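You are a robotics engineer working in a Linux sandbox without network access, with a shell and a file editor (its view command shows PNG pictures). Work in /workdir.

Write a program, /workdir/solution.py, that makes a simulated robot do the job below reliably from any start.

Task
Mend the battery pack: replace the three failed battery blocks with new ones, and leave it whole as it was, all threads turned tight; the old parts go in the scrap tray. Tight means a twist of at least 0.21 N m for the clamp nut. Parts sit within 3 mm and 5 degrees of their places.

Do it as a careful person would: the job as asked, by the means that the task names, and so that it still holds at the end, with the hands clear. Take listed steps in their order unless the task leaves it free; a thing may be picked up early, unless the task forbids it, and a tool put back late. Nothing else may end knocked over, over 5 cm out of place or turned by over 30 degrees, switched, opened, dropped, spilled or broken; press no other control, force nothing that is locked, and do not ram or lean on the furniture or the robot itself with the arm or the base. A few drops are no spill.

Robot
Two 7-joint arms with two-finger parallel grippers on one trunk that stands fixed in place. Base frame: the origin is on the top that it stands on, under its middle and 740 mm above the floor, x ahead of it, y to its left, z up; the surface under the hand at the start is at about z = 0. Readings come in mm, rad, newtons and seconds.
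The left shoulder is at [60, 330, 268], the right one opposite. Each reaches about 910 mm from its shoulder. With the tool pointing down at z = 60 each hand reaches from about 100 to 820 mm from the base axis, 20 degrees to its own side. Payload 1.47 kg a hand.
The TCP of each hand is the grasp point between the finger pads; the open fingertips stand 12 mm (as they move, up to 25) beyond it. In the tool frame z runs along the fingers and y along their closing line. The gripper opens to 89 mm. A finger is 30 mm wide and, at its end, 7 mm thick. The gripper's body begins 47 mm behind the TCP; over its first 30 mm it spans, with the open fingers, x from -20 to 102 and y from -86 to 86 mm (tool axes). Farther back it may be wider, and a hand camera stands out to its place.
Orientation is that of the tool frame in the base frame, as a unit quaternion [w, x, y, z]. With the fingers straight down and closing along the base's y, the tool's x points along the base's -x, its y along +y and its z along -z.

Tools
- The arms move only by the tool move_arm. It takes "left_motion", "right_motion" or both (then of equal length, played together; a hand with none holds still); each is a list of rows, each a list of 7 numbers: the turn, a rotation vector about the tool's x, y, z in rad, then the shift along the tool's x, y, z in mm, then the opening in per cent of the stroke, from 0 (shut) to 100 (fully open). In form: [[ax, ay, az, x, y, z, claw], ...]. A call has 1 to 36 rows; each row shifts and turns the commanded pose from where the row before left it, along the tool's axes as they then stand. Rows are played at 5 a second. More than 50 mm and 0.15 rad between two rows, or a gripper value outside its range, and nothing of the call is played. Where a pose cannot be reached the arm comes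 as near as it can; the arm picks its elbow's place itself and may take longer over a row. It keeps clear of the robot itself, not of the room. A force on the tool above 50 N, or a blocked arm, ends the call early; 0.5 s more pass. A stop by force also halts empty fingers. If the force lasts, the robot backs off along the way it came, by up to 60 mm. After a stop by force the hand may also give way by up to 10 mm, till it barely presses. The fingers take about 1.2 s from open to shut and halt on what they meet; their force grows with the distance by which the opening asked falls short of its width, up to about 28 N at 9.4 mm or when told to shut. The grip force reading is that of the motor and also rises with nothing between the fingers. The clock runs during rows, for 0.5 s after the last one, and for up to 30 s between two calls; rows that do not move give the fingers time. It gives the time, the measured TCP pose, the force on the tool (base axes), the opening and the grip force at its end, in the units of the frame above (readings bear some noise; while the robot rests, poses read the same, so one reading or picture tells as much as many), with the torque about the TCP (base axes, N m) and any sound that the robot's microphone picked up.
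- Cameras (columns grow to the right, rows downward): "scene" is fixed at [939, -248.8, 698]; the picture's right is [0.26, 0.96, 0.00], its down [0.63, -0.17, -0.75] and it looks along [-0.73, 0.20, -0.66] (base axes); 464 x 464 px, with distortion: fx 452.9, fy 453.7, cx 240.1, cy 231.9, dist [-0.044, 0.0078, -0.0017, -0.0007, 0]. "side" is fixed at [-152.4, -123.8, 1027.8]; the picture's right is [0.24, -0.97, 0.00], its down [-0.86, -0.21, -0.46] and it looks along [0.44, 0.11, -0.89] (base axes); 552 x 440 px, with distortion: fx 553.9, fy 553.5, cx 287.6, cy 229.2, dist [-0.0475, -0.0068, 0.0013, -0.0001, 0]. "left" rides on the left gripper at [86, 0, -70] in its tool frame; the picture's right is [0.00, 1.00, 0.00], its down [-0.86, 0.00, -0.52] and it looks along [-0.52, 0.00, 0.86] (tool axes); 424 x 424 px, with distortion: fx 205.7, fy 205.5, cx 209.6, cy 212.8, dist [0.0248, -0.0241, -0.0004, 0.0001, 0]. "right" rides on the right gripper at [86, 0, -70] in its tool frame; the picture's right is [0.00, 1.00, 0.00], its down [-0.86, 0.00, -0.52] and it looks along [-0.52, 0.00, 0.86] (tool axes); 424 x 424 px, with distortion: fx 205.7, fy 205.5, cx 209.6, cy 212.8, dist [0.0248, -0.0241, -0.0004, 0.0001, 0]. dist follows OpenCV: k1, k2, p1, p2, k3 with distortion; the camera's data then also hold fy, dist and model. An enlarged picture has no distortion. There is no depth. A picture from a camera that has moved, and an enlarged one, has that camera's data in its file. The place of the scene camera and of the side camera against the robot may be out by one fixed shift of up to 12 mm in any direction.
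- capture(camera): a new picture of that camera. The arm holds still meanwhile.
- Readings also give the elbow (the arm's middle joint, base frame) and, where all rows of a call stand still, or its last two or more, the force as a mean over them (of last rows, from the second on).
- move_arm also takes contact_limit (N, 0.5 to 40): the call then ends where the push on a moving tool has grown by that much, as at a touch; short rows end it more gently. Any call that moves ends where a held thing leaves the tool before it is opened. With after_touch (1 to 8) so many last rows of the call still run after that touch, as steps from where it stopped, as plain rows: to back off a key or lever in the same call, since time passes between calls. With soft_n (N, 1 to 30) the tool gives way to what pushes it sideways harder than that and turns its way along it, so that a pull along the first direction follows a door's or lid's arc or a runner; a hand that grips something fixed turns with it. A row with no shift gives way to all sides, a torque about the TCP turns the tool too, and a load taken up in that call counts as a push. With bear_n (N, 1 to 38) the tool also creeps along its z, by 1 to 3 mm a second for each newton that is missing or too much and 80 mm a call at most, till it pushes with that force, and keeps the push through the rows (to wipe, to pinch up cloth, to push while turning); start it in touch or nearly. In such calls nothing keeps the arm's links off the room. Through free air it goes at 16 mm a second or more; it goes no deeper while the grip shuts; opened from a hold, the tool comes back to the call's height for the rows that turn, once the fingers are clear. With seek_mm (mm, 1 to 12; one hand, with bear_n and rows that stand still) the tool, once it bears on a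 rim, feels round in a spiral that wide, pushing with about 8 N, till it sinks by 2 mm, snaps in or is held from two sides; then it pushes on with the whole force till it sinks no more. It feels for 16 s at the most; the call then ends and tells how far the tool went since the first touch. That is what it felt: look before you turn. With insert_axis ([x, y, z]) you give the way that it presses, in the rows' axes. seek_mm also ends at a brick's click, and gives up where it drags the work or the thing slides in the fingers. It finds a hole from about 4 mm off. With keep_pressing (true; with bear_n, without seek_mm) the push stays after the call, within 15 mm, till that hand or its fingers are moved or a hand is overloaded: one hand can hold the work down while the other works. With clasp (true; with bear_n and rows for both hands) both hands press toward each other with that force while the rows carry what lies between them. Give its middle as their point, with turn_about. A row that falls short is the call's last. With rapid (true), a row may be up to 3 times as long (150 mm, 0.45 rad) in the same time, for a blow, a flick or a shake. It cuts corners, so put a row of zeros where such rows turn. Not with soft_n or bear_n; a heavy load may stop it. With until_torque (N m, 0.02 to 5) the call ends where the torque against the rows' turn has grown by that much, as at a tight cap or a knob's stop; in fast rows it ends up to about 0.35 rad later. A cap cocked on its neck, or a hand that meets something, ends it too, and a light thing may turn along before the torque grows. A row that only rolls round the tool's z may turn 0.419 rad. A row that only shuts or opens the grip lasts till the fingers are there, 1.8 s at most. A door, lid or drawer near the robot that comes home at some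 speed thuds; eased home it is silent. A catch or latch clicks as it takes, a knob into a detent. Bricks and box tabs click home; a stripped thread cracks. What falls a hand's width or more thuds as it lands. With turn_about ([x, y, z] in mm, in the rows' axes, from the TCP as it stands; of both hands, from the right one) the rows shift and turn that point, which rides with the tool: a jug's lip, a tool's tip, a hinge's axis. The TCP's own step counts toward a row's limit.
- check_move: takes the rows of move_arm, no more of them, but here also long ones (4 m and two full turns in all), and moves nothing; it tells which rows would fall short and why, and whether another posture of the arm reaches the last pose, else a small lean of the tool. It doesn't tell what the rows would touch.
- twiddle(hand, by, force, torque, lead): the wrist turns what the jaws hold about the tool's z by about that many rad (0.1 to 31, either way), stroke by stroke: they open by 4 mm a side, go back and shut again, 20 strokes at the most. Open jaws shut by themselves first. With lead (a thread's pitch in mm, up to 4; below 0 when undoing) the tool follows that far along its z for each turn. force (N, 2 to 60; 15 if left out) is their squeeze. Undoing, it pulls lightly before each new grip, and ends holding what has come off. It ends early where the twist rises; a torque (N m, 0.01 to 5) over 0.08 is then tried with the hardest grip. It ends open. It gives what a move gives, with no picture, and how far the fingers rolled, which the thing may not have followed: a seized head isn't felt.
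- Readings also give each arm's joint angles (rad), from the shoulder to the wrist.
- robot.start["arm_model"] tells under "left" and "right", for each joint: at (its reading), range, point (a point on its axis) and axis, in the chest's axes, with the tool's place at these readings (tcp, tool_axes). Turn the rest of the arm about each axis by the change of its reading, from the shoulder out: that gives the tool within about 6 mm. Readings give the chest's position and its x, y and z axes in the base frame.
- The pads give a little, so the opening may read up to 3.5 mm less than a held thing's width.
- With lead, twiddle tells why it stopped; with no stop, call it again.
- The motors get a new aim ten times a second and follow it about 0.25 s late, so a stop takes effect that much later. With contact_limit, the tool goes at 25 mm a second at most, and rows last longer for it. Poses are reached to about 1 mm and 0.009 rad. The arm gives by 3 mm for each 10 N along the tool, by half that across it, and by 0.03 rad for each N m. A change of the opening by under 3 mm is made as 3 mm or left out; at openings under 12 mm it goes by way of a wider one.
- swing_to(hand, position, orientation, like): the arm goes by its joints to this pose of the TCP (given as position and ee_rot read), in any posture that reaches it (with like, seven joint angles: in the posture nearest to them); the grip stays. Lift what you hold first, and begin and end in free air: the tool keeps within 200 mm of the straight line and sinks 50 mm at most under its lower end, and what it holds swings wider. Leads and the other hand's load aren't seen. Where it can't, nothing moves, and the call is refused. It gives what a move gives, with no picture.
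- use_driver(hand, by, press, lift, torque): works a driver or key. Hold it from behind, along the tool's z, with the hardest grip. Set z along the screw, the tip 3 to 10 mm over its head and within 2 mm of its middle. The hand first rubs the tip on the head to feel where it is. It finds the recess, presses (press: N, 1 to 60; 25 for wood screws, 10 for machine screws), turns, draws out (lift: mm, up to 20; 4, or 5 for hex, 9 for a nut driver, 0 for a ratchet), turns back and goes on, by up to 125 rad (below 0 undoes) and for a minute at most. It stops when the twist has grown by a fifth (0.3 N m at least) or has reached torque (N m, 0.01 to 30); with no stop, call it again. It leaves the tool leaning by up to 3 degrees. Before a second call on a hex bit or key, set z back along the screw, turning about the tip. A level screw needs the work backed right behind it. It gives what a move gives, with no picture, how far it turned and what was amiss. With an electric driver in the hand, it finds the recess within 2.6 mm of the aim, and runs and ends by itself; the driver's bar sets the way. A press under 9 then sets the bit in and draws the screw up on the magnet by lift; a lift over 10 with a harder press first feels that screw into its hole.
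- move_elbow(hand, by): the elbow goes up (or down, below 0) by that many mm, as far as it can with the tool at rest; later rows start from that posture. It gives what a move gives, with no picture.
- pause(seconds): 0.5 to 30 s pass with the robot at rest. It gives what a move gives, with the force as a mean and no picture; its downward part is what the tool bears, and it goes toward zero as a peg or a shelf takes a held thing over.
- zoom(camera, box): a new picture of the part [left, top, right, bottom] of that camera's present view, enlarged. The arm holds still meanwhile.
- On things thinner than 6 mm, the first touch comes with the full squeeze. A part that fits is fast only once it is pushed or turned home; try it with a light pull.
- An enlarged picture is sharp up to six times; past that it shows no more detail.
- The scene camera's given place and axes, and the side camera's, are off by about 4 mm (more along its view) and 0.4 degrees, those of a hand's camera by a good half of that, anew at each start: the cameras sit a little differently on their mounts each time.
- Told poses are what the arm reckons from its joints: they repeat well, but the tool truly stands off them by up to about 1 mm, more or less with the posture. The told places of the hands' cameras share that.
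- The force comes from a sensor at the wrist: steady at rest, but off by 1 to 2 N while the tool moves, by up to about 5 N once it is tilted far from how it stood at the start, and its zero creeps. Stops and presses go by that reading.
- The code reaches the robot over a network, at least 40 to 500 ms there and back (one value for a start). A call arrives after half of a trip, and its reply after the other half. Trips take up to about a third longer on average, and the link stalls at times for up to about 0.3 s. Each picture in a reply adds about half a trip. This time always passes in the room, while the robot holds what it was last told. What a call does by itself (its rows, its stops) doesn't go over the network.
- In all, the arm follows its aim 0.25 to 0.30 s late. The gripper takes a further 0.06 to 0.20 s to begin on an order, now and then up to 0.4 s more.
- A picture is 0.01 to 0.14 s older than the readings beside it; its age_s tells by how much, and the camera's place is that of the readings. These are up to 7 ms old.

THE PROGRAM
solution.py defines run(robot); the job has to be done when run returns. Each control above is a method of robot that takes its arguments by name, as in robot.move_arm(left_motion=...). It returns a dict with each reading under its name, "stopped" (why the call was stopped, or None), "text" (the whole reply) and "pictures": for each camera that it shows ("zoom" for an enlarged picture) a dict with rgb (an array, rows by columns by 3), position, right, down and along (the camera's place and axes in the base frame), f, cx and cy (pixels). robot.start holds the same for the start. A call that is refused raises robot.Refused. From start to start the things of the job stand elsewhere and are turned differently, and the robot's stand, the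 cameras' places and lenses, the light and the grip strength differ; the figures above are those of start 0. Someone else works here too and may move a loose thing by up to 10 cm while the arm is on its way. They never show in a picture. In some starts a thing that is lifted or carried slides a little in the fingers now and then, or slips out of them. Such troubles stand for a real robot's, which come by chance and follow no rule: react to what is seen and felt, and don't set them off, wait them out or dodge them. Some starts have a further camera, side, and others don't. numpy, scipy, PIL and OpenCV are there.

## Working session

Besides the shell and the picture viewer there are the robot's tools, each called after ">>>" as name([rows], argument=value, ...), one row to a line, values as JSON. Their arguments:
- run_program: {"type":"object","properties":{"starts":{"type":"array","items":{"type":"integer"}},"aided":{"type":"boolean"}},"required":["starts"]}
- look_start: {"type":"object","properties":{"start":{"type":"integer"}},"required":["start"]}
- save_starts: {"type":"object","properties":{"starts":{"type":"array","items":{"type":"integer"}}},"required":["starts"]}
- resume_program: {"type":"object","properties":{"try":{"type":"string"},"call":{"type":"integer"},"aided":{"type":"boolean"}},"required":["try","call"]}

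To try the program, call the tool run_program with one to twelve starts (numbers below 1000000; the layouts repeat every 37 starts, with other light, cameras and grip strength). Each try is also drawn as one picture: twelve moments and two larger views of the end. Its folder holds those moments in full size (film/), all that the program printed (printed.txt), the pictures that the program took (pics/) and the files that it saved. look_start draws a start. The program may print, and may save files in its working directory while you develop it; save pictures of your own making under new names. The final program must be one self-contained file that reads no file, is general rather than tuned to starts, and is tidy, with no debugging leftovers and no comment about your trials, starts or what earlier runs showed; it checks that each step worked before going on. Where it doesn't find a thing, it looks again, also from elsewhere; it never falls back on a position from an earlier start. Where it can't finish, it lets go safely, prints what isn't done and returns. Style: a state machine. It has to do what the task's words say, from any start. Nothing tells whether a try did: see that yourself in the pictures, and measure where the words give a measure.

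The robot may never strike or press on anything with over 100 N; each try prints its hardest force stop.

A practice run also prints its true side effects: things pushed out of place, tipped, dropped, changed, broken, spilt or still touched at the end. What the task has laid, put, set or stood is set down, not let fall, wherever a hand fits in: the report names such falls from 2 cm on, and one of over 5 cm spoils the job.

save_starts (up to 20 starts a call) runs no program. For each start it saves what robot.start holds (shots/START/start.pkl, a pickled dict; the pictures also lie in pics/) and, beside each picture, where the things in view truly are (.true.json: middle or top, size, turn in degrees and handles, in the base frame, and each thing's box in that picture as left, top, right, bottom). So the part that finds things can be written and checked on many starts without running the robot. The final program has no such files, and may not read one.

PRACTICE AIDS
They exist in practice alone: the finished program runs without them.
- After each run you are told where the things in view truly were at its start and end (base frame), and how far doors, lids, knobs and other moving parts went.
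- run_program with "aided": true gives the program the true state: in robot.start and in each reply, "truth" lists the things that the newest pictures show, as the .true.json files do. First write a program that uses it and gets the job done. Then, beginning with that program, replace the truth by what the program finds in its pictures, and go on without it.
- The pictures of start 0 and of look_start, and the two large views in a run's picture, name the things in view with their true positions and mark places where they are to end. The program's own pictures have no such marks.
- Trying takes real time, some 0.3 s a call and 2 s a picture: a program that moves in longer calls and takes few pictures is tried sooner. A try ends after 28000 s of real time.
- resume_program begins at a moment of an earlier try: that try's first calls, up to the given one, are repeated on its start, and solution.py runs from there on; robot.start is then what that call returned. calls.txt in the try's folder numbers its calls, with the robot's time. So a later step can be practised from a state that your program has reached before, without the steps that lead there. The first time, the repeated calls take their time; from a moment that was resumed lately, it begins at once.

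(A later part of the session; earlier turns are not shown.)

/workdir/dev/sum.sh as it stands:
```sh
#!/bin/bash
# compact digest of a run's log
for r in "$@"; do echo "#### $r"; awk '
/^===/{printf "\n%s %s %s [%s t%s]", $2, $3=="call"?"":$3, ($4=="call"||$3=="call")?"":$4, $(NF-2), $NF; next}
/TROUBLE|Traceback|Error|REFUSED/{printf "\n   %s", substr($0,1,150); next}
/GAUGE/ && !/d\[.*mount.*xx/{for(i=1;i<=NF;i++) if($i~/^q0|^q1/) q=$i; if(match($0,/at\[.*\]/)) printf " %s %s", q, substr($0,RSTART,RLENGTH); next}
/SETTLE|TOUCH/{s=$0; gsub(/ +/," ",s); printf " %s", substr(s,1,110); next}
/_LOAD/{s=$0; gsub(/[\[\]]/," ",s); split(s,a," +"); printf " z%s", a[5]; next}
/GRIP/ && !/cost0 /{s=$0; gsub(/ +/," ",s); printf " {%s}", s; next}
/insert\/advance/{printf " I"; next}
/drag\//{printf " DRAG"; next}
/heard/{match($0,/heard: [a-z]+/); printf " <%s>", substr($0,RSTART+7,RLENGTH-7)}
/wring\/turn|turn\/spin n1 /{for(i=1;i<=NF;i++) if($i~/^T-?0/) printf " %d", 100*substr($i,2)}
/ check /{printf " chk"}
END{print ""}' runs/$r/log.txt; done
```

>>> run_program(starts=[84,76,91,93], aided=true)

```text
start 84: the program ran to its end; ended at 1042 s after 590 calls; force stops 0; side effects: none; picture: runs/037_start84/film.png
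truly, at the start (base frame, mm): battery block middle [133.0, 215.0, 33.0], turned 156.0 degrees; battery block middle [365.0, 3.0, 39.0], turned -90.0 degrees; battery block middle [206.0, -62.0, 33.0], turned 153.0 degrees; battery block middle [365.0, -81.0, 39.0], turned -90.0 degrees; battery block middle [365.0, -123.0, 39.0], turned -90.0 degrees; battery block middle [360.0, 253.0, 33.0], turned -24.0 degrees; clamp bar middle [365.0, -60.0, 80.0], turned -90.0 degrees; red bus bar middle [403.0, -60.0, 84.0], turned -90.0 degrees; black bus bar middle [327.0, -60.0, 84.0], turned -90.0 degrees; clamp nut middle [365.0, 80.0, 91.0], turned -90.0 degrees; clamp nut middle [365.0, -200.0, 91.0], turned -90.0 degrees; failed battery block middle [365.0, 45.0, 39.0], turned -90.0 degrees; failed battery block middle [365.0, -39.0, 39.0], turned -90.0 degrees; failed battery block middle [365.0, -165.0, 39.0], turned -90.0 degrees; scrap tray top [345.0, -390.0, 4.0], turned -90.0 degrees; leaflet middle [538.0, 32.0, 133.0], turned -89.0 degrees
truly, at the end (base frame, mm): battery block middle [364.0, -166.0, 39.0], turned -90.0 degrees; battery block middle [364.0, 3.0, 39.0], turned -90.0 degrees; battery block middle [365.0, 45.0, 39.0], turned -90.0 degrees; battery block middle [365.0, -81.0, 39.0], turned -90.0 degrees; battery block middle [365.0, -123.0, 39.0], turned -90.0 degrees; battery block middle [365.0, -39.0, 39.0], turned -90.0 degrees; clamp bar middle [364.0, -60.0, 80.0], turned -90.0 degrees; red bus bar middle [403.0, -60.0, 84.0], turned -90.0 degrees; black bus bar middle [327.0, -60.0, 84.0], turned -90.0 degrees; clamp nut middle [365.0, 80.0, 91.0], turned -28.0 degrees; clamp nut middle [365.0, -200.0, 91.0], turned -15.0 degrees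; failed battery block middle [401.0, -462.0, 37.0], turned 90.0 degrees; failed battery block middle [256.0, -357.0, 37.0], turned -180.0 degrees; failed battery block middle [435.0, -357.0, 37.0], turned -180.0 degrees; scrap tray top [345.0, -390.0, 4.0], turned -90.0 degrees; scrap tray middle [345.0, -390.0, 20.0], turned -90.0 degrees
The pack is mended.
clock 1042 calls 590

start 76: the program ran to its end; ended at 1011 s after 549 calls; force stops 0; side effects: none; picture: runs/037_start76/film.png
truly, at the start (base frame, mm): battery block middle [480.0, 45.0, 33.0], turned -38.0 degrees; battery block middle [365.0, 3.0, 39.0], turned -90.0 degrees; battery block middle [430.0, 154.0, 33.0], turned -120.0 degrees; battery block middle [365.0, -81.0, 39.0], turned -90.0 degrees; battery block middle [365.0, -123.0, 39.0], turned -90.0 degrees; battery block middle [238.0, 227.0, 33.0], turned -69.0 degrees; clamp bar middle [365.0, -60.0, 80.0], turned -90.0 degrees; red bus bar middle [403.0, -60.0, 84.0], turned -90.0 degrees; black bus bar middle [327.0, -60.0, 84.0], turned -90.0 degrees; clamp nut middle [365.0, 80.0, 91.0], turned -90.0 degrees; clamp nut middle [365.0, -200.0, 91.0], turned -90.0 degrees; failed battery block middle [365.0, 45.0, 39.0], turned -90.0 degrees; failed battery block middle [365.0, -39.0, 39.0], turned -90.0 degrees; failed battery block middle [365.0, -165.0, 39.0], turned -90.0 degrees; scrap tray top [345.0, -390.0, 4.0], turned -90.0 degrees; battery cradle middle [365.0, -60.0, 43.0], turned -90.0 degrees
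truly, at the end (base frame, mm): battery block middle [365.0, -39.0, 39.0], turned -90.0 degrees; battery block middle [365.0, 3.0, 39.0], turned -90.0 degrees; battery block middle [365.0, -166.0, 39.0], turned -90.0 degrees; battery block middle [365.0, -81.0, 39.0], turned -90.0 degrees; battery block middle [365.0, -123.0, 39.0], turned -90.0 degrees; battery block middle [365.0, 45.0, 39.0], turned -90.0 degrees; clamp bar middle [364.0, -61.0, 80.0], turned -90.0 degrees; red bus bar middle [403.0, -60.0, 84.0], turned -90.0 degrees; black bus bar middle [327.0, -60.0, 84.0], turned -90.0 degrees; clamp nut middle [365.0, 80.0, 91.0], turned 158.0 degrees; clamp nut middle [365.0, -200.0, 91.0], turned -124.0 degrees; failed battery block middle [402.0, -462.0, 37.0], turned 90.0 degrees; failed battery block middle [256.0, -356.0, 37.0], turned 180.0 degrees; failed battery block middle [434.0, -361.0, 37.0], turned 180.0 degrees; scrap tray top [345.0, -390.0, 4.0], turned -90.0 degrees; scrap tray middle [345.0, -390.0, 20.0], turned -90.0 degrees
The pack is mended.
clock 1011 calls 549

start 91: the program ran to its end; ended at 1132 s after 584 calls; force stops 0; side effects: none; picture: runs/037_start91/film.png
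truly, at the start (base frame, mm): battery block middle [116.0, 60.0, 33.0], turned 158.0 degrees; battery block middle [315.0, 103.0, 39.0], turned -90.0 degrees; battery block middle [405.0, 273.0, 33.0], turned 40.0 degrees; battery block middle [315.0, 19.0, 39.0], turned -90.0 degrees; battery block middle [315.0, -23.0, 39.0], turned -90.0 degrees; battery block middle [445.0, 385.0, 33.0], turned 70.0 degrees; clamp bar middle [315.0, 40.0, 80.0], turned -90.0 degrees; red bus bar middle [353.0, 40.0, 84.0], turned -90.0 degrees; black bus bar middle [277.0, 40.0, 84.0], turned -90.0 degrees; clamp nut middle [315.0, 180.0, 91.0], turned -90.0 degrees; clamp nut middle [315.0, -100.0, 91.0], turned -90.0 degrees; failed battery block middle [315.0, 145.0, 39.0], turned -90.0 degrees; failed battery block middle [315.0, 61.0, 39.0], turned -90.0 degrees; failed battery block middle [315.0, -65.0, 39.0], turned -90.0 degrees; scrap tray top [295.0, -290.0, 4.0], turned -90.0 degrees; leaflet middle [582.0, -54.0, 133.0], turned -94.0 degrees
truly, at the end (base frame, mm): battery block middle [315.0, 145.0, 39.0], turned -90.0 degrees; battery block middle [315.0, 103.0, 39.0], turned -90.0 degrees; battery block middle [314.0, -65.0, 39.0], turned -90.0 degrees; battery block middle [315.0, 19.0, 39.0], turned -90.0 degrees; battery block middle [315.0, -23.0, 39.0], turned -90.0 degrees; battery block middle [315.0, 61.0, 39.0], turned -90.0 degrees; clamp bar middle [314.0, 41.0, 80.0], turned -90.0 degrees; red bus bar middle [353.0, 40.0, 84.0], turned -90.0 degrees; black bus bar middle [277.0, 40.0, 84.0], turned -90.0 degrees; clamp nut middle [315.0, 180.0, 91.0], turned 100.0 degrees; clamp nut middle [314.0, -100.0, 91.0], turned -18.0 degrees; failed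 battery block middle [350.0, -360.0, 37.0], turned -90.0 degrees; failed battery block middle [240.0, -219.0, 37.0], turned -90.0 degrees; failed battery block middle [386.0, -253.0, 37.0], turned -180.0 degrees; scrap tray top [295.0, -290.0, 4.0], turned -90.0 degrees; scrap tray middle [295.0, -290.0, 20.0], turned -90.0 degrees
The pack is mended.
clock 1132 calls 584

start 93: the program ran to its end; ended at 1146 s after 577 calls; force stops 0; side effects: none; picture: runs/037_start93/film.png
truly, at the start (base frame, mm): battery block middle [468.0, 202.0, 33.0], turned 128.0 degrees; battery block middle [365.0, 53.0, 39.0], turned -90.0 degrees; battery block middle [130.0, 220.0, 33.0], turned -7.0 degrees; battery block middle [365.0, -31.0, 39.0], turned -90.0 degrees; battery block middle [365.0, -73.0, 39.0], turned -90.0 degrees; battery block middle [448.0, 353.0, 33.0], turned -31.0 degrees; clamp bar middle [365.0, -10.0, 80.0], turned -90.0 degrees; red bus bar middle [403.0, -10.0, 84.0], turned -90.0 degrees; black bus bar middle [327.0, -10.0, 84.0], turned -90.0 degrees; clamp nut middle [365.0, 130.0, 91.0], turned -90.0 degrees; clamp nut middle [365.0, -150.0, 91.0], turned -90.0 degrees; failed battery block middle [365.0, 95.0, 39.0], turned -90.0 degrees; failed battery block middle [365.0, 11.0, 39.0], turned -90.0 degrees; failed battery block middle [365.0, -115.0, 39.0], turned -90.0 degrees; scrap tray top [345.0, -340.0, 4.0], turned -90.0 degrees; battery cradle middle [365.0, -10.0, 43.0], turned -90.0 degrees
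truly, at the end (base frame, mm): battery block middle [365.0, 95.0, 39.0], turned -90.0 degrees; battery block middle [365.0, 53.0, 39.0], turned -90.0 degrees; battery block middle [365.0, -114.0, 39.0], turned -90.0 degrees; battery block middle [365.0, -31.0, 39.0], turned -90.0 degrees; battery block middle [365.0, -73.0, 39.0], turned -90.0 degrees; battery block middle [365.0, 11.0, 39.0], turned -90.0 degrees; clamp bar middle [364.0, -10.0, 80.0], turned -90.0 degrees; red bus bar middle [403.0, -10.0, 84.0], turned -90.0 degrees; black bus bar middle [327.0, -10.0, 84.0], turned -90.0 degrees; clamp nut middle [365.0, 130.0, 91.0], turned 53.0 degrees; clamp nut middle [365.0, -150.0, 91.0], turned -134.0 degrees; failed battery block middle [398.0, -410.0, 37.0], turned 90.0 degrees; failed battery block middle [254.0, -305.0, 37.0], turned -180.0 degrees; failed battery block middle [434.0, -306.0, 37.0], turned 180.0 degrees; scrap tray top [345.0, -340.0, 4.0], turned -90.0 degrees; scrap tray middle [345.0, -340.0, 20.0], turned -90.0 degrees
The pack is mended.
clock 1146 calls 577
```

```bash
cd /workdir && dev/sum.sh 037_start84 037_start76 037_start91 037_start93 | cut -c1-260
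```

```text
#### 037_start84

survey pack  [0 t0]
calibrate left arm [9 t16] q0.79 at[366.99 -60.82  82.     0.37] q0.94 at[364.9  -59.76  82.     0.01]
calibrate right arm [29 t66] q0.71 at[366.09 -62.19  82.    -0.07] q0.95 at[365.   -60.85  82.    -0.03]
read_blocks pack  [49 t108]
make_room pack  [51 t110]
undo_nut clamp nut [51 t110]
put_aside clamp nut [91 t202]
undo_nut clamp nut [100 t216]
put_aside clamp nut [144 t309]
lift_bar clamp bar [151 t320]
put_aside clamp bar [160 t337]
lift_bar red bus [166 t349] <pop>
put_aside red bus [174 t359]
lift_bar black bus [180 t370] <pop>
put_aside black bus [190 t388]
scrap_block failed block [196 t402]
scrap_block failed block [211 t434]
scrap_block failed block [225 t458]
fit_block new block [240 t490] chk chk chk chk { GRIP left new block table cost17 width25.2 open45.2 steps0 tool[133.78 207.55 64.07 63.42] lean15 wind122}
put_aside new block [253 t514]
search new block [259 t524]  SETTLE new block table [ 152.55 164.14 0. -105.05] tilt 1 err[-0.68 0.1 -0.49] dyaw-0.1 tilt0
fit_block new block [288 t558] z0.94 I
fit_block new block [306 t594] z0.34 I z0.8 I z0.7 I
fit_block new block [332 t638] z-0.23 I
fit_bar red bus [346 t662] z-1.1 I <snap>
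fit_bar black bus [368 t698] z-0.8 I <snap>
fit_bar clamp bar [388 t736] z0.2 I  TOUCH -0.9
start_nut clamp nut [413 t781] I
start_nut clamp nut [455 t858] I 3 3 0 1 5 0 1 0 -1 0 2 4 2 1 2 2 2 0 6 13 9 15 12 12 15 17
tighten_nut clamp nut [526 t966] 4 4 4 4 5 5 4 7 6 8 10 13 10 12 14 13 16 11 15 20 18 16 20 20 22 23 26 23 31 27 33 30 24 28 19 19 20 41
tighten_nut clamp nut [574 t1015] 33 28 21 23 44
#### 037_start76

survey pack  [0 t0]
calibrate left arm [9 t18] q0.67 at[364.28 -60.77  82.     0.01] q0.95 at[364.06 -60.74  82.    -0.1 ]
calibrate right arm [30 t70] q0.82 at[362.51 -60.31  82.     0.06] q0.95 at[365.45 -60.68  82.    -0.02]
read_blocks pack  [50 t112]
make_room pack  [52 t116]
undo_nut clamp nut [52 t116]
put_aside clamp nut [93 t208]
undo_nut clamp nut [100 t221]
put_aside clamp nut [144 t315]
lift_bar clamp bar [150 t326]
put_aside clamp bar [158 t336]
lift_bar red bus [164 t351] <pop>
put_aside red bus [173 t362]
lift_bar black bus [179 t375] <pop>
put_aside black bus [187 t385]
scrap_block failed block [193 t397]
scrap_block failed block [209 t432]
scrap_block failed block [223 t455]
fit_block new block [240 t490] z1.3 I z0.68 I
fit_block new block [261 t527] z0.08 I
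fit_block new block [275 t550] z-0.8 I
fit_bar red bus [293 t584] z-1.4 I I <snap>
fit_bar black bus [318 t632] z-0.4 I <snap>
fit_bar clamp bar [338 t666] z0.5 I I  TOUCH -0.5
start_nut clamp nut [362 t711] I
start_nut clamp nut [405 t801] I -2 2 2 3 3 2 0 -1 3 -2 3 -2 3 3 -2 4 1 4 3 6 10 9 19
tighten_nut clamp nut [474 t919] -2 1 4 2 6 2 2 -2 5 6 7 6 6 6 7 6 6 6 8 8 7 10 10 8 9 8 14 15 17 15 15 14 14 20 14 19 19 21 23 24 22 25 22 22 28 28 55
tighten_nut clamp nut [534 t983] 27 16 31 49
#### 037_start91

survey pack  [0 t0]
calibrate left arm [8 t17] q0.57 at[312.8   41.17  82.    -0.18] q0.94 at[314.35  40.1   82.    -0.01]
calibrate right arm [29 t71] q0.79 at[313.25  37.91  82.    -0.32] q0.95 at[314.25  39.29  82.    -0.13]
read_blocks pack  [48 t113]
make_room pack  [50 t116]
undo_nut clamp nut [50 t116]
put_aside clamp nut [96 t222]
undo_nut clamp nut [103 t235]
put_aside clamp nut [151 t334]
lift_bar clamp bar [158 t346]
put_aside clamp bar [170 t367]
lift_bar red bus [176 t379] <pop>
put_aside red bus [186 t400]
lift_bar black bus [193 t412] <pop>
put_aside black bus [201 t422]
scrap_block failed block [207 t436]
scrap_block failed block [224 t472]
scrap_block failed block [238 t497]
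fit_block new block [252 t527] z0.56 I
fit_block new block [267 t556] z0.84 I
fit_block new block [281 t584] { GRIP right new block table cost17 width25.2 open45.2 steps0 tool[ 119.17 71.25 60.13 -110.33] lean0 wind192}
put_aside new block [291 t612]
search new block [299 t626]  SETTLE new block table [122.18 71.04 0. -90.03] tilt 1 err[-0.99 0.08 -0.64] dyaw-0.0 tilt0
fit_block new block [329 t671] z0.17 I
fit_bar red bus [347 t716] z-0.5 I <snap>
fit_bar black bus [372 t764] z-0.7 I <snap>
fit_bar clamp bar [392 t799] z-0. I  TOUCH -1.4
start_nut clamp nut [416 t846] I
start_nut clamp nut [456 t934] I -1 -1 2 -3 0 -3 2 2 3 3 1 2 3 3 0 0 -3 6 0 12 17
tighten_nut clamp nut [528 t1056] 1 3 5 2 -1 3 1 8 9 8 10 10 13 16 15 17 17 14 19 17 18 20 23 26 23 18 23 24 28 28 28 28 28 37
tighten_nut clamp nut [571 t1108] 43
#### 037_start93

survey pack  [0 t0]
calibrate left arm [9 t20] q0.79 at[368.07 -12.54  82.     0.05] q0.93 at[364.93  -9.81  82.     0.06]
calibrate right arm [28 t72] q0.81 at[365.93  -9.63  82.    -0.17] q0.94 at[364.46  -9.69  82.     0.07]
read_blocks pack  [47 t117]
make_room pack  [49 t120]
undo_nut clamp nut [49 t120]
put_aside clamp nut [91 t219]
undo_nut clamp nut [97 t231]
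put_aside clamp nut [140 t328]
lift_bar clamp bar [146 t341]
put_aside clamp bar [154 t353]
lift_bar red bus [161 t370] <pop>
put_aside red bus [169 t381]
lift_bar black bus [176 t394] <pop>
put_aside black bus [186 t416]
scrap_block failed block [192 t428]
scrap_block failed block [206 t458]
scrap_block failed block [220 t484]
fit_block new block [235 t520] chk { GRIP left new block table cost18 width25.2 open45.2 steps0 tool[132.79 203.33 63.34 81.14] lean15 wind141}
put_aside new block [246 t541]
search new block [252 t553]  SETTLE new block table [166.24 181.85 0. 90.02] tilt 1 err[0.91 0.6 0.17] dyaw0.0 tilt0
fit_block new block [280 t591] z0.71 I
fit_block new block [298 t629] z-0.32 I z-0.09 I z-0.51 I
fit_block new block [322 t676] z0.46 I
fit_bar red bus [336 t702] z-1.1 I <snap>
fit_bar black bus [355 t736] z-1.2 I <snap>
fit_bar clamp bar [376 t777] z-0.6 I  TOUCH -0.3
start_nut clamp nut [399 t832] I
start_nut clamp nut [451 t944] I -1 0 0 2 3 3 3 2 2 3 3 2 3 4 2 3 4 5 7 11 12 26
tighten_nut clamp nut [518 t1061] 5 6 2 6 6 7 9 11 9 12 13 11 11 13 10 13 16 15 14 14 6 21 20 19 21 22 27 23 28 25 28 28 35 31 28 40
tighten_nut clamp nut [564 t1117] 28 43
```

View /workdir/runs/037_start91/film.png

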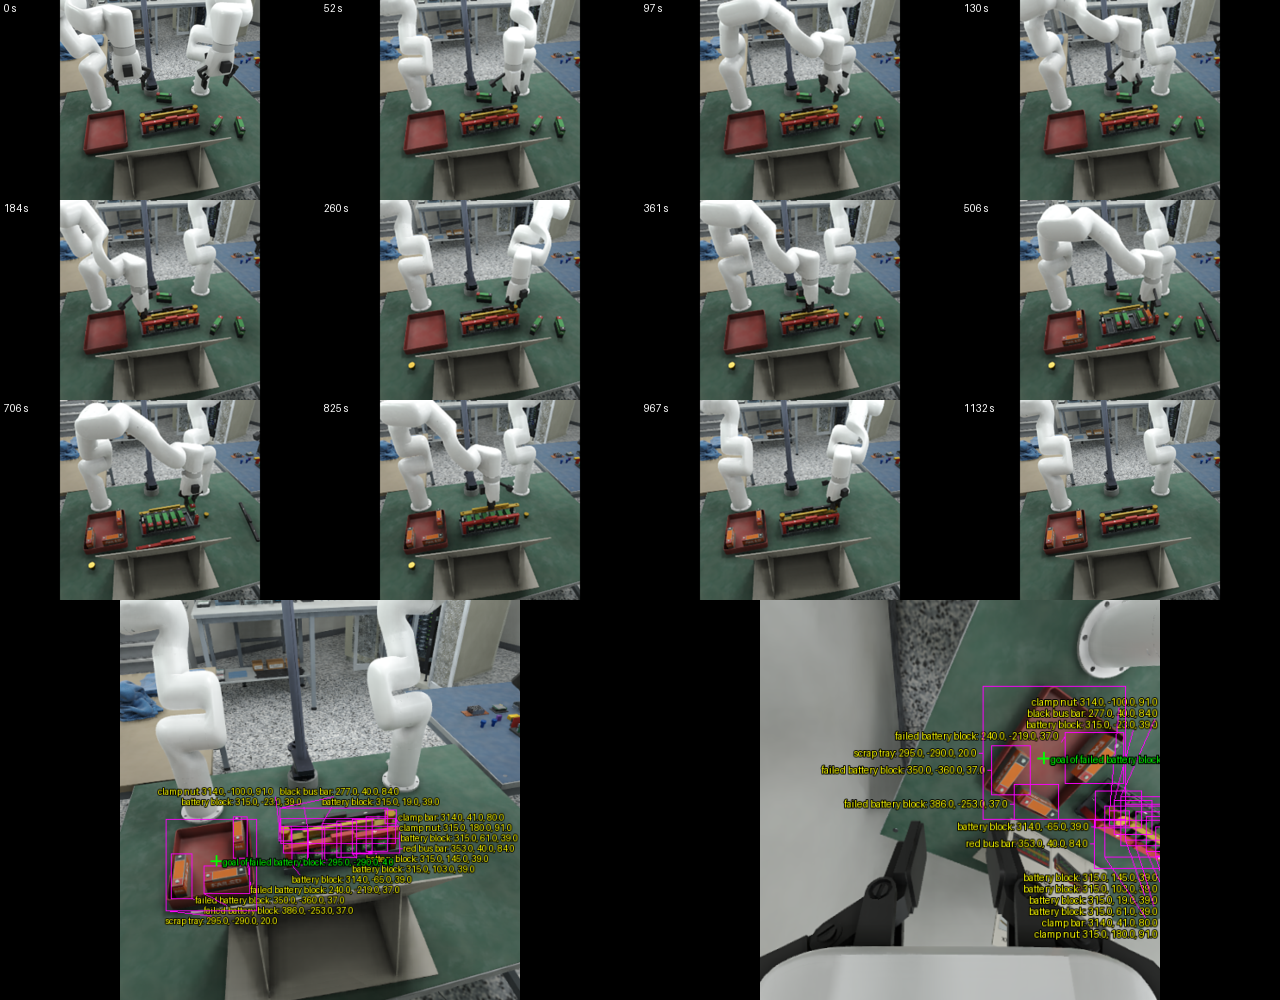

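```bash
cd /workdir && awk '/=== tighten_nut/{p=1} p' runs/037_start84/log.txt | cut -c1-170 | sed -n '1,70p'
```

```text
=== tighten_nut clamp nut call 526 t 966
527 970.7 l travel/fly n17  p[331.0, 501.1, 378.7] y124.5 j-78 F[-0.6 -0.6  0.4] T0.02 w39.3
   GRIP right clamp nut pack cost0 width27.5 open47.5 steps0 tool[ 364.94 -200.85  114.3    90.  ] lean0 wind293
529 974.5 r travel/fly n15  p[364.1, -199.3, 139.6] y90.2 j107 F[ 0.6 -0.3  0.6] T0.0 w47.2
   FIT close_in/sight v84 NUT q0.80 d[-0.32 -0.14  0.    0.   -0.   -0.05] err[-0.38 -0.99 -0.7 ] dyaw0.0 tilt0  
531 976.4 r advance/fly n1  p[364.2, -200.5, 139.0] y90.0 j107 F[ 0.4 -0.2  0.1] T0.0 w47.2
532 978.0 r close_in/advance n4 [4] p[364.3, -200.3, 114.8] y90.0 j107 F[0.5 0.1 0.2] T0.0 w47.2
533 980.8 r regrip/spin n11  p[364.0, -200.2, 115.1] y-17.5 j-133 F[ 0.3 -0.2  0.6] T-0.01 w47.2
534 982.4 r squeeze/set_fingers n1  p[364.6, -199.9, 115.2] y-17.4 j-133 F[0.9 1.3 0.3] T0.02 w27.6
535 983.1 r turn/spin n1  p[364.6, -199.8, 115.2] y-32.4 j-119 F[2.2 3.3 0.1] T0.04 w27.6
536 983.9 r turn/spin n1  p[364.6, -199.9, 115.1] y-47.3 j-105 F[1.9 2.8 0. ] T0.04 w27.6
537 984.8 r turn/spin n1  p[364.6, -199.8, 115.1] y-62.3 j-90 F[2.1 2.9 0.5] T0.04 w27.6
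538 985.6 r turn/spin n1  p[364.7, -199.8, 115.0] y-77.3 j-76 F[2.3 2.7 0. ] T0.04 w27.6
539 986.4 r turn/spin n1  p[364.8, -199.8, 114.9] y-92.3 j-62 F[1.6 2.9 0.2] T0.05 w27.6
540 987.2 r turn/spin n1  p[364.9, -199.8, 114.9] y-107.2 j-48 F[2.1 2.9 0.2] T0.05 w27.6
541 988.0 r turn/spin n1  p[365.0, -199.9, 114.8] y-122.4 j-33 F[3.8 0.8 0.7] T0.04 w27.6
542 988.7 r turn/spin n1  p[365.1, -199.9, 114.7] y-137.4 j-19 F[3.  0.7 1.1] T0.07 w27.6
543 989.5 r turn/spin n1  p[365.1, -200.0, 114.7] y-152.3 j-4 F[3.6 0.8 0.9] T0.06 w27.6
544 990.3 r turn/spin n1  p[365.1, -200.1, 114.6] y-167.5 j10 F[3.1 1.5 1.4] T0.08 w27.6
545 991.1 r turn/spin n1  p[365.2, -200.2, 114.5] y177.3 j25 F[3.3 1.5 1.1] T0.1 w27.6
546 991.9 r turn/spin n1  p[365.2, -200.3, 114.4] y162.8 j39 F[3.6 1.6 1.2] T0.13 w27.6
547 992.7 r turn/spin n1  p[365.2, -200.3, 114.4] y158.4 j43 F[3.6 1.2 1.2] T0.1 w27.6
548 993.5 r turn/spin n1  p[365.2, -200.4, 114.4] y154.5 j46 F[3.7 1.5 1.4] T0.12 w27.9
549 994.2 r turn/spin n1  p[365.2, -200.4, 114.4] y150.7 j50 F[3.9 0.8 1.8] T0.14 w27.9
550 995.0 r turn/spin n1  p[365.1, -200.4, 114.4] y146.5 j54 F[4.1 0.9 1.3] T0.13 w27.9
551 995.8 r turn/spin n1  p[365.1, -200.4, 114.3] y142.6 j58 F[4.  1.6 1.2] T0.16 w27.9
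552 996.6 r turn/spin n1  p[365.1, -200.5, 114.3] y138.5 j62 F[3.9 1.4 1.4] T0.11 w27.9
553 997.4 r turn/spin n1  p[365.1, -200.5, 114.3] y134.6 j65 F[4.2 0.8 1.3] T0.15 w27.9
554 998.2 r turn/spin n1  p[365.0, -200.5, 114.3] y130.5 j69 F[4.  1.4 1.1] T0.2 w27.9
555 998.9 r turn/spin n1  p[365.0, -200.5, 114.3] y126.6 j73 F[3.7 0.8 1.3] T0.18 w27.9
556 999.7 r turn/spin n1  p[365.0, -200.5, 114.3] y122.8 j77 F[3.6 0.7 1.9] T0.16 w27.9
557 1000.5 r turn/spin n1  p[364.9, -200.5, 114.3] y118.8 j80 F[3.7 1.8 1.2] T0.2 w27.9
558 1001.3 r turn/spin n1  p[364.9, -200.5, 114.2] y114.9 j84 F[3.7 1.  1.1] T0.2 w27.9
559 1002.1 r turn/spin n1  p[364.9, -200.6, 114.2] y110.8 j88 F[4.1 0.7 1.4] T0.22 w27.9
560 1002.9 r turn/spin n1  p[364.8, -200.6, 114.2] y106.8 j92 F[4.7 1.3 0.9] T0.23 w27.9
561 1003.6 r turn/spin n1  p[364.8, -200.6, 114.2] y102.8 j96 F[ 2.7 -2.2  2.3] T0.26 w27.9
562 1004.4 r turn/spin n1  p[364.8, -200.6, 114.2] y98.9 j99 F[ 3.8 -1.5  0.3] T0.23 w27.9
563 1005.2 r turn/spin n1  p[364.7, -200.6, 114.2] y94.8 j103 F[ 3.6 -0.5  0.3] T0.31 w27.9
564 1006.0 r turn/spin n1  p[364.7, -200.6, 114.2] y90.6 j107 F[ 4.1 -1.   0.1] T0.27 w27.9
565 1006.8 r turn/spin n1  p[364.7, -200.6, 114.1] y86.7 j111 F[ 3.4 -1.4  0.1] T0.33 w27.9
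566 1007.6 r turn/spin n1  p[364.7, -200.4, 114.3] y82.7 j114 F[ 3.9 -0.7  0.4] T0.3 w27.9
567 1008.5 r turn/spin n1  p[364.8, -200.4, 114.2] y78.8 j118 F[ 3.9 -1.4  0.1] T0.24 w27.9
568 1009.3 r turn/spin n1  p[364.9, -199.9, 114.2] y75.0 j122 F[3.2 2.8 0.1] T0.28 w27.9
569 1010.1 r turn/spin n1  p[364.7, -200.6, 114.1] y70.9 j126 F[2.1 1.1 0.2] T0.19 w27.6
570 1010.9 r turn/spin n1  p[364.8, -199.9, 114.1] y67.0 j130 F[5.  0.3 0.2] T0.19 w27.6
571 1011.7 r turn/spin n1  p[364.5, -200.8, 114.1] y62.8 j133 F[4.4 0.2 0.6] T0.2 w27.2
572 1012.5 r turn/spin n1  p[364.4, -200.6, 114.1] y58.9 j137 F[ 4.1 -0.5  0.3] T0.41 w27.2
573 1013.7 r tighten_nut/set_fingers n1  p[364.4, -200.6, 114.0] y58.4 j137 F[ 1.3 -0.2  0.1] T0.0 w40.0
574 1014.9 r rise/fly n3  p[363.8, -200.4, 144.2] y58.4 j137 F[ 0.5 -0.4  0.2] T0.0 w40.0
=== tighten_nut clamp nut call 574 t 1015
575 1018.7 r travel/fly n14  p[329.7, -501.1, 379.5] y27.8 j127 F[ 0.7 -0.2 -0.2] T0.0 w40.0
   GRIP left clamp nut pack cost0 width27.5 open47.5 steps0 tool[364.87  80.24 114.     0.  ] lean0 wind39
577 1024.1 l travel/fly n23  p[364.7, 79.9, 137.2] y0.1 j-141 F[-0.4 -0.9  0.4] T0.02 w47.2
   FIT close_in/sight v85 NUT q0.79 d[-1.58 -0.01  0.   -0.   -0.   -0.2 ] err[-1.71  0.23  0.  ] dyaw0.0 tilt0  
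579 1025.9 l close_in/advance n3 [4] p[364.5, 80.3, 113.4] y-0.3 j-141 F[ 0.  -0.4  0.5] T0.02 w47.2
580 1029.1 l regrip/spin n13  p[364.6, 80.2, 113.4] y-73.7 j144 F[-0.2 -0.6  0.5] T0.01 w47.2
581 1030.5 l squeeze/set_fingers n1  p[364.6, 80.4, 113.1] y-73.7 j144 F[ 0.  -0.3  0.5] T0.04 w27.2
582 1031.3 l turn/spin n1  p[364.6, 80.7, 113.1] y-88.4 j130 F[ 0.5 -0.1  0.4] T0.33 w27.9
583 1032.1 l turn/spin n1  p[364.7, 80.7, 113.1] y-92.4 j126 F[ 0.1 -0.1  0.2] T0.28 w27.6
584 1032.9 l turn/spin n1  p[364.7, 80.8, 113.1] y-96.3 j122 F[-0.2 -0.2  0.6] T0.21 w27.6
585 1033.7 l turn/spin n1  p[364.7, 80.8, 113.1] y-100.6 j118 F[-0.3 -0.4  0.5] T0.23 w27.2
586 1034.4 l turn/spin n1  p[364.6, 80.4, 113.1] y-104.3 j114 F[-0.1 -0.9  0.2] T0.44 w27.2
587 1035.4 l tighten_nut/set_fingers n1  p[364.6, 80.4, 113.0] y-105.0 j113 F[-0.2 -0.4  0.2] T0.01 w40.0
588 1036.7 l rise/fly n3  p[364.4, 80.4, 143.5] y-104.8 j112 F[-0.2 -0.4  0.2] T0.0 w40.0
589 1037.5 l recover/set_fingers n1  p[364.5, 80.3, 143.3] y-105.0 j112 F[-0.2 -0.6  0.2] T0.02 w40.0
590 1042.3 l travel/fly n17  p[332.5, 500.3, 379.4] y-33.5 j124 F[-0.2 -0.6  0. ] T0.01 w40.0
```

```bash
cd /workdir && nproc; free -g | head -2; ls -la --time-style=full-iso runs/037_start*/state_0.pkl runs/037_start*/log.txt
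```

```text
2
               total        used        free      shared  buff/cache   available
Mem:               3           0           3           0           0           3
-rw-r--r-- 1 agent agent    57340 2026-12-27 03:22:25.924573039 +0000 runs/037_start76/log.txt
-rw-r--r-- 1 agent agent 11293852 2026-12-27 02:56:11.116497754 +0000 runs/037_start76/state_0.pkl
-rw-r--r-- 1 agent agent    62472 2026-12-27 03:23:19.449410240 +0000 runs/037_start84/log.txt
-rw-r--r-- 1 agent agent 11318372 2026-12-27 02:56:13.044497846 +0000 runs/037_start84/state_0.pkl
-rw-r--r-- 1 agent agent    60196 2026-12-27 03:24:50.272579940 +0000 runs/037_start91/log.txt
-rw-r--r-- 1 agent agent 11367620 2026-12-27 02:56:15.180497948 +0000 runs/037_start91/state_0.pkl
-rw-r--r-- 1 agent agent    60487 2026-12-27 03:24:42.319397046 +0000 runs/037_start93/log.txt
-rw-r--r-- 1 agent agent 11305543 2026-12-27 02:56:11.113620074 +0000 runs/037_start93/state_0.pkl
```

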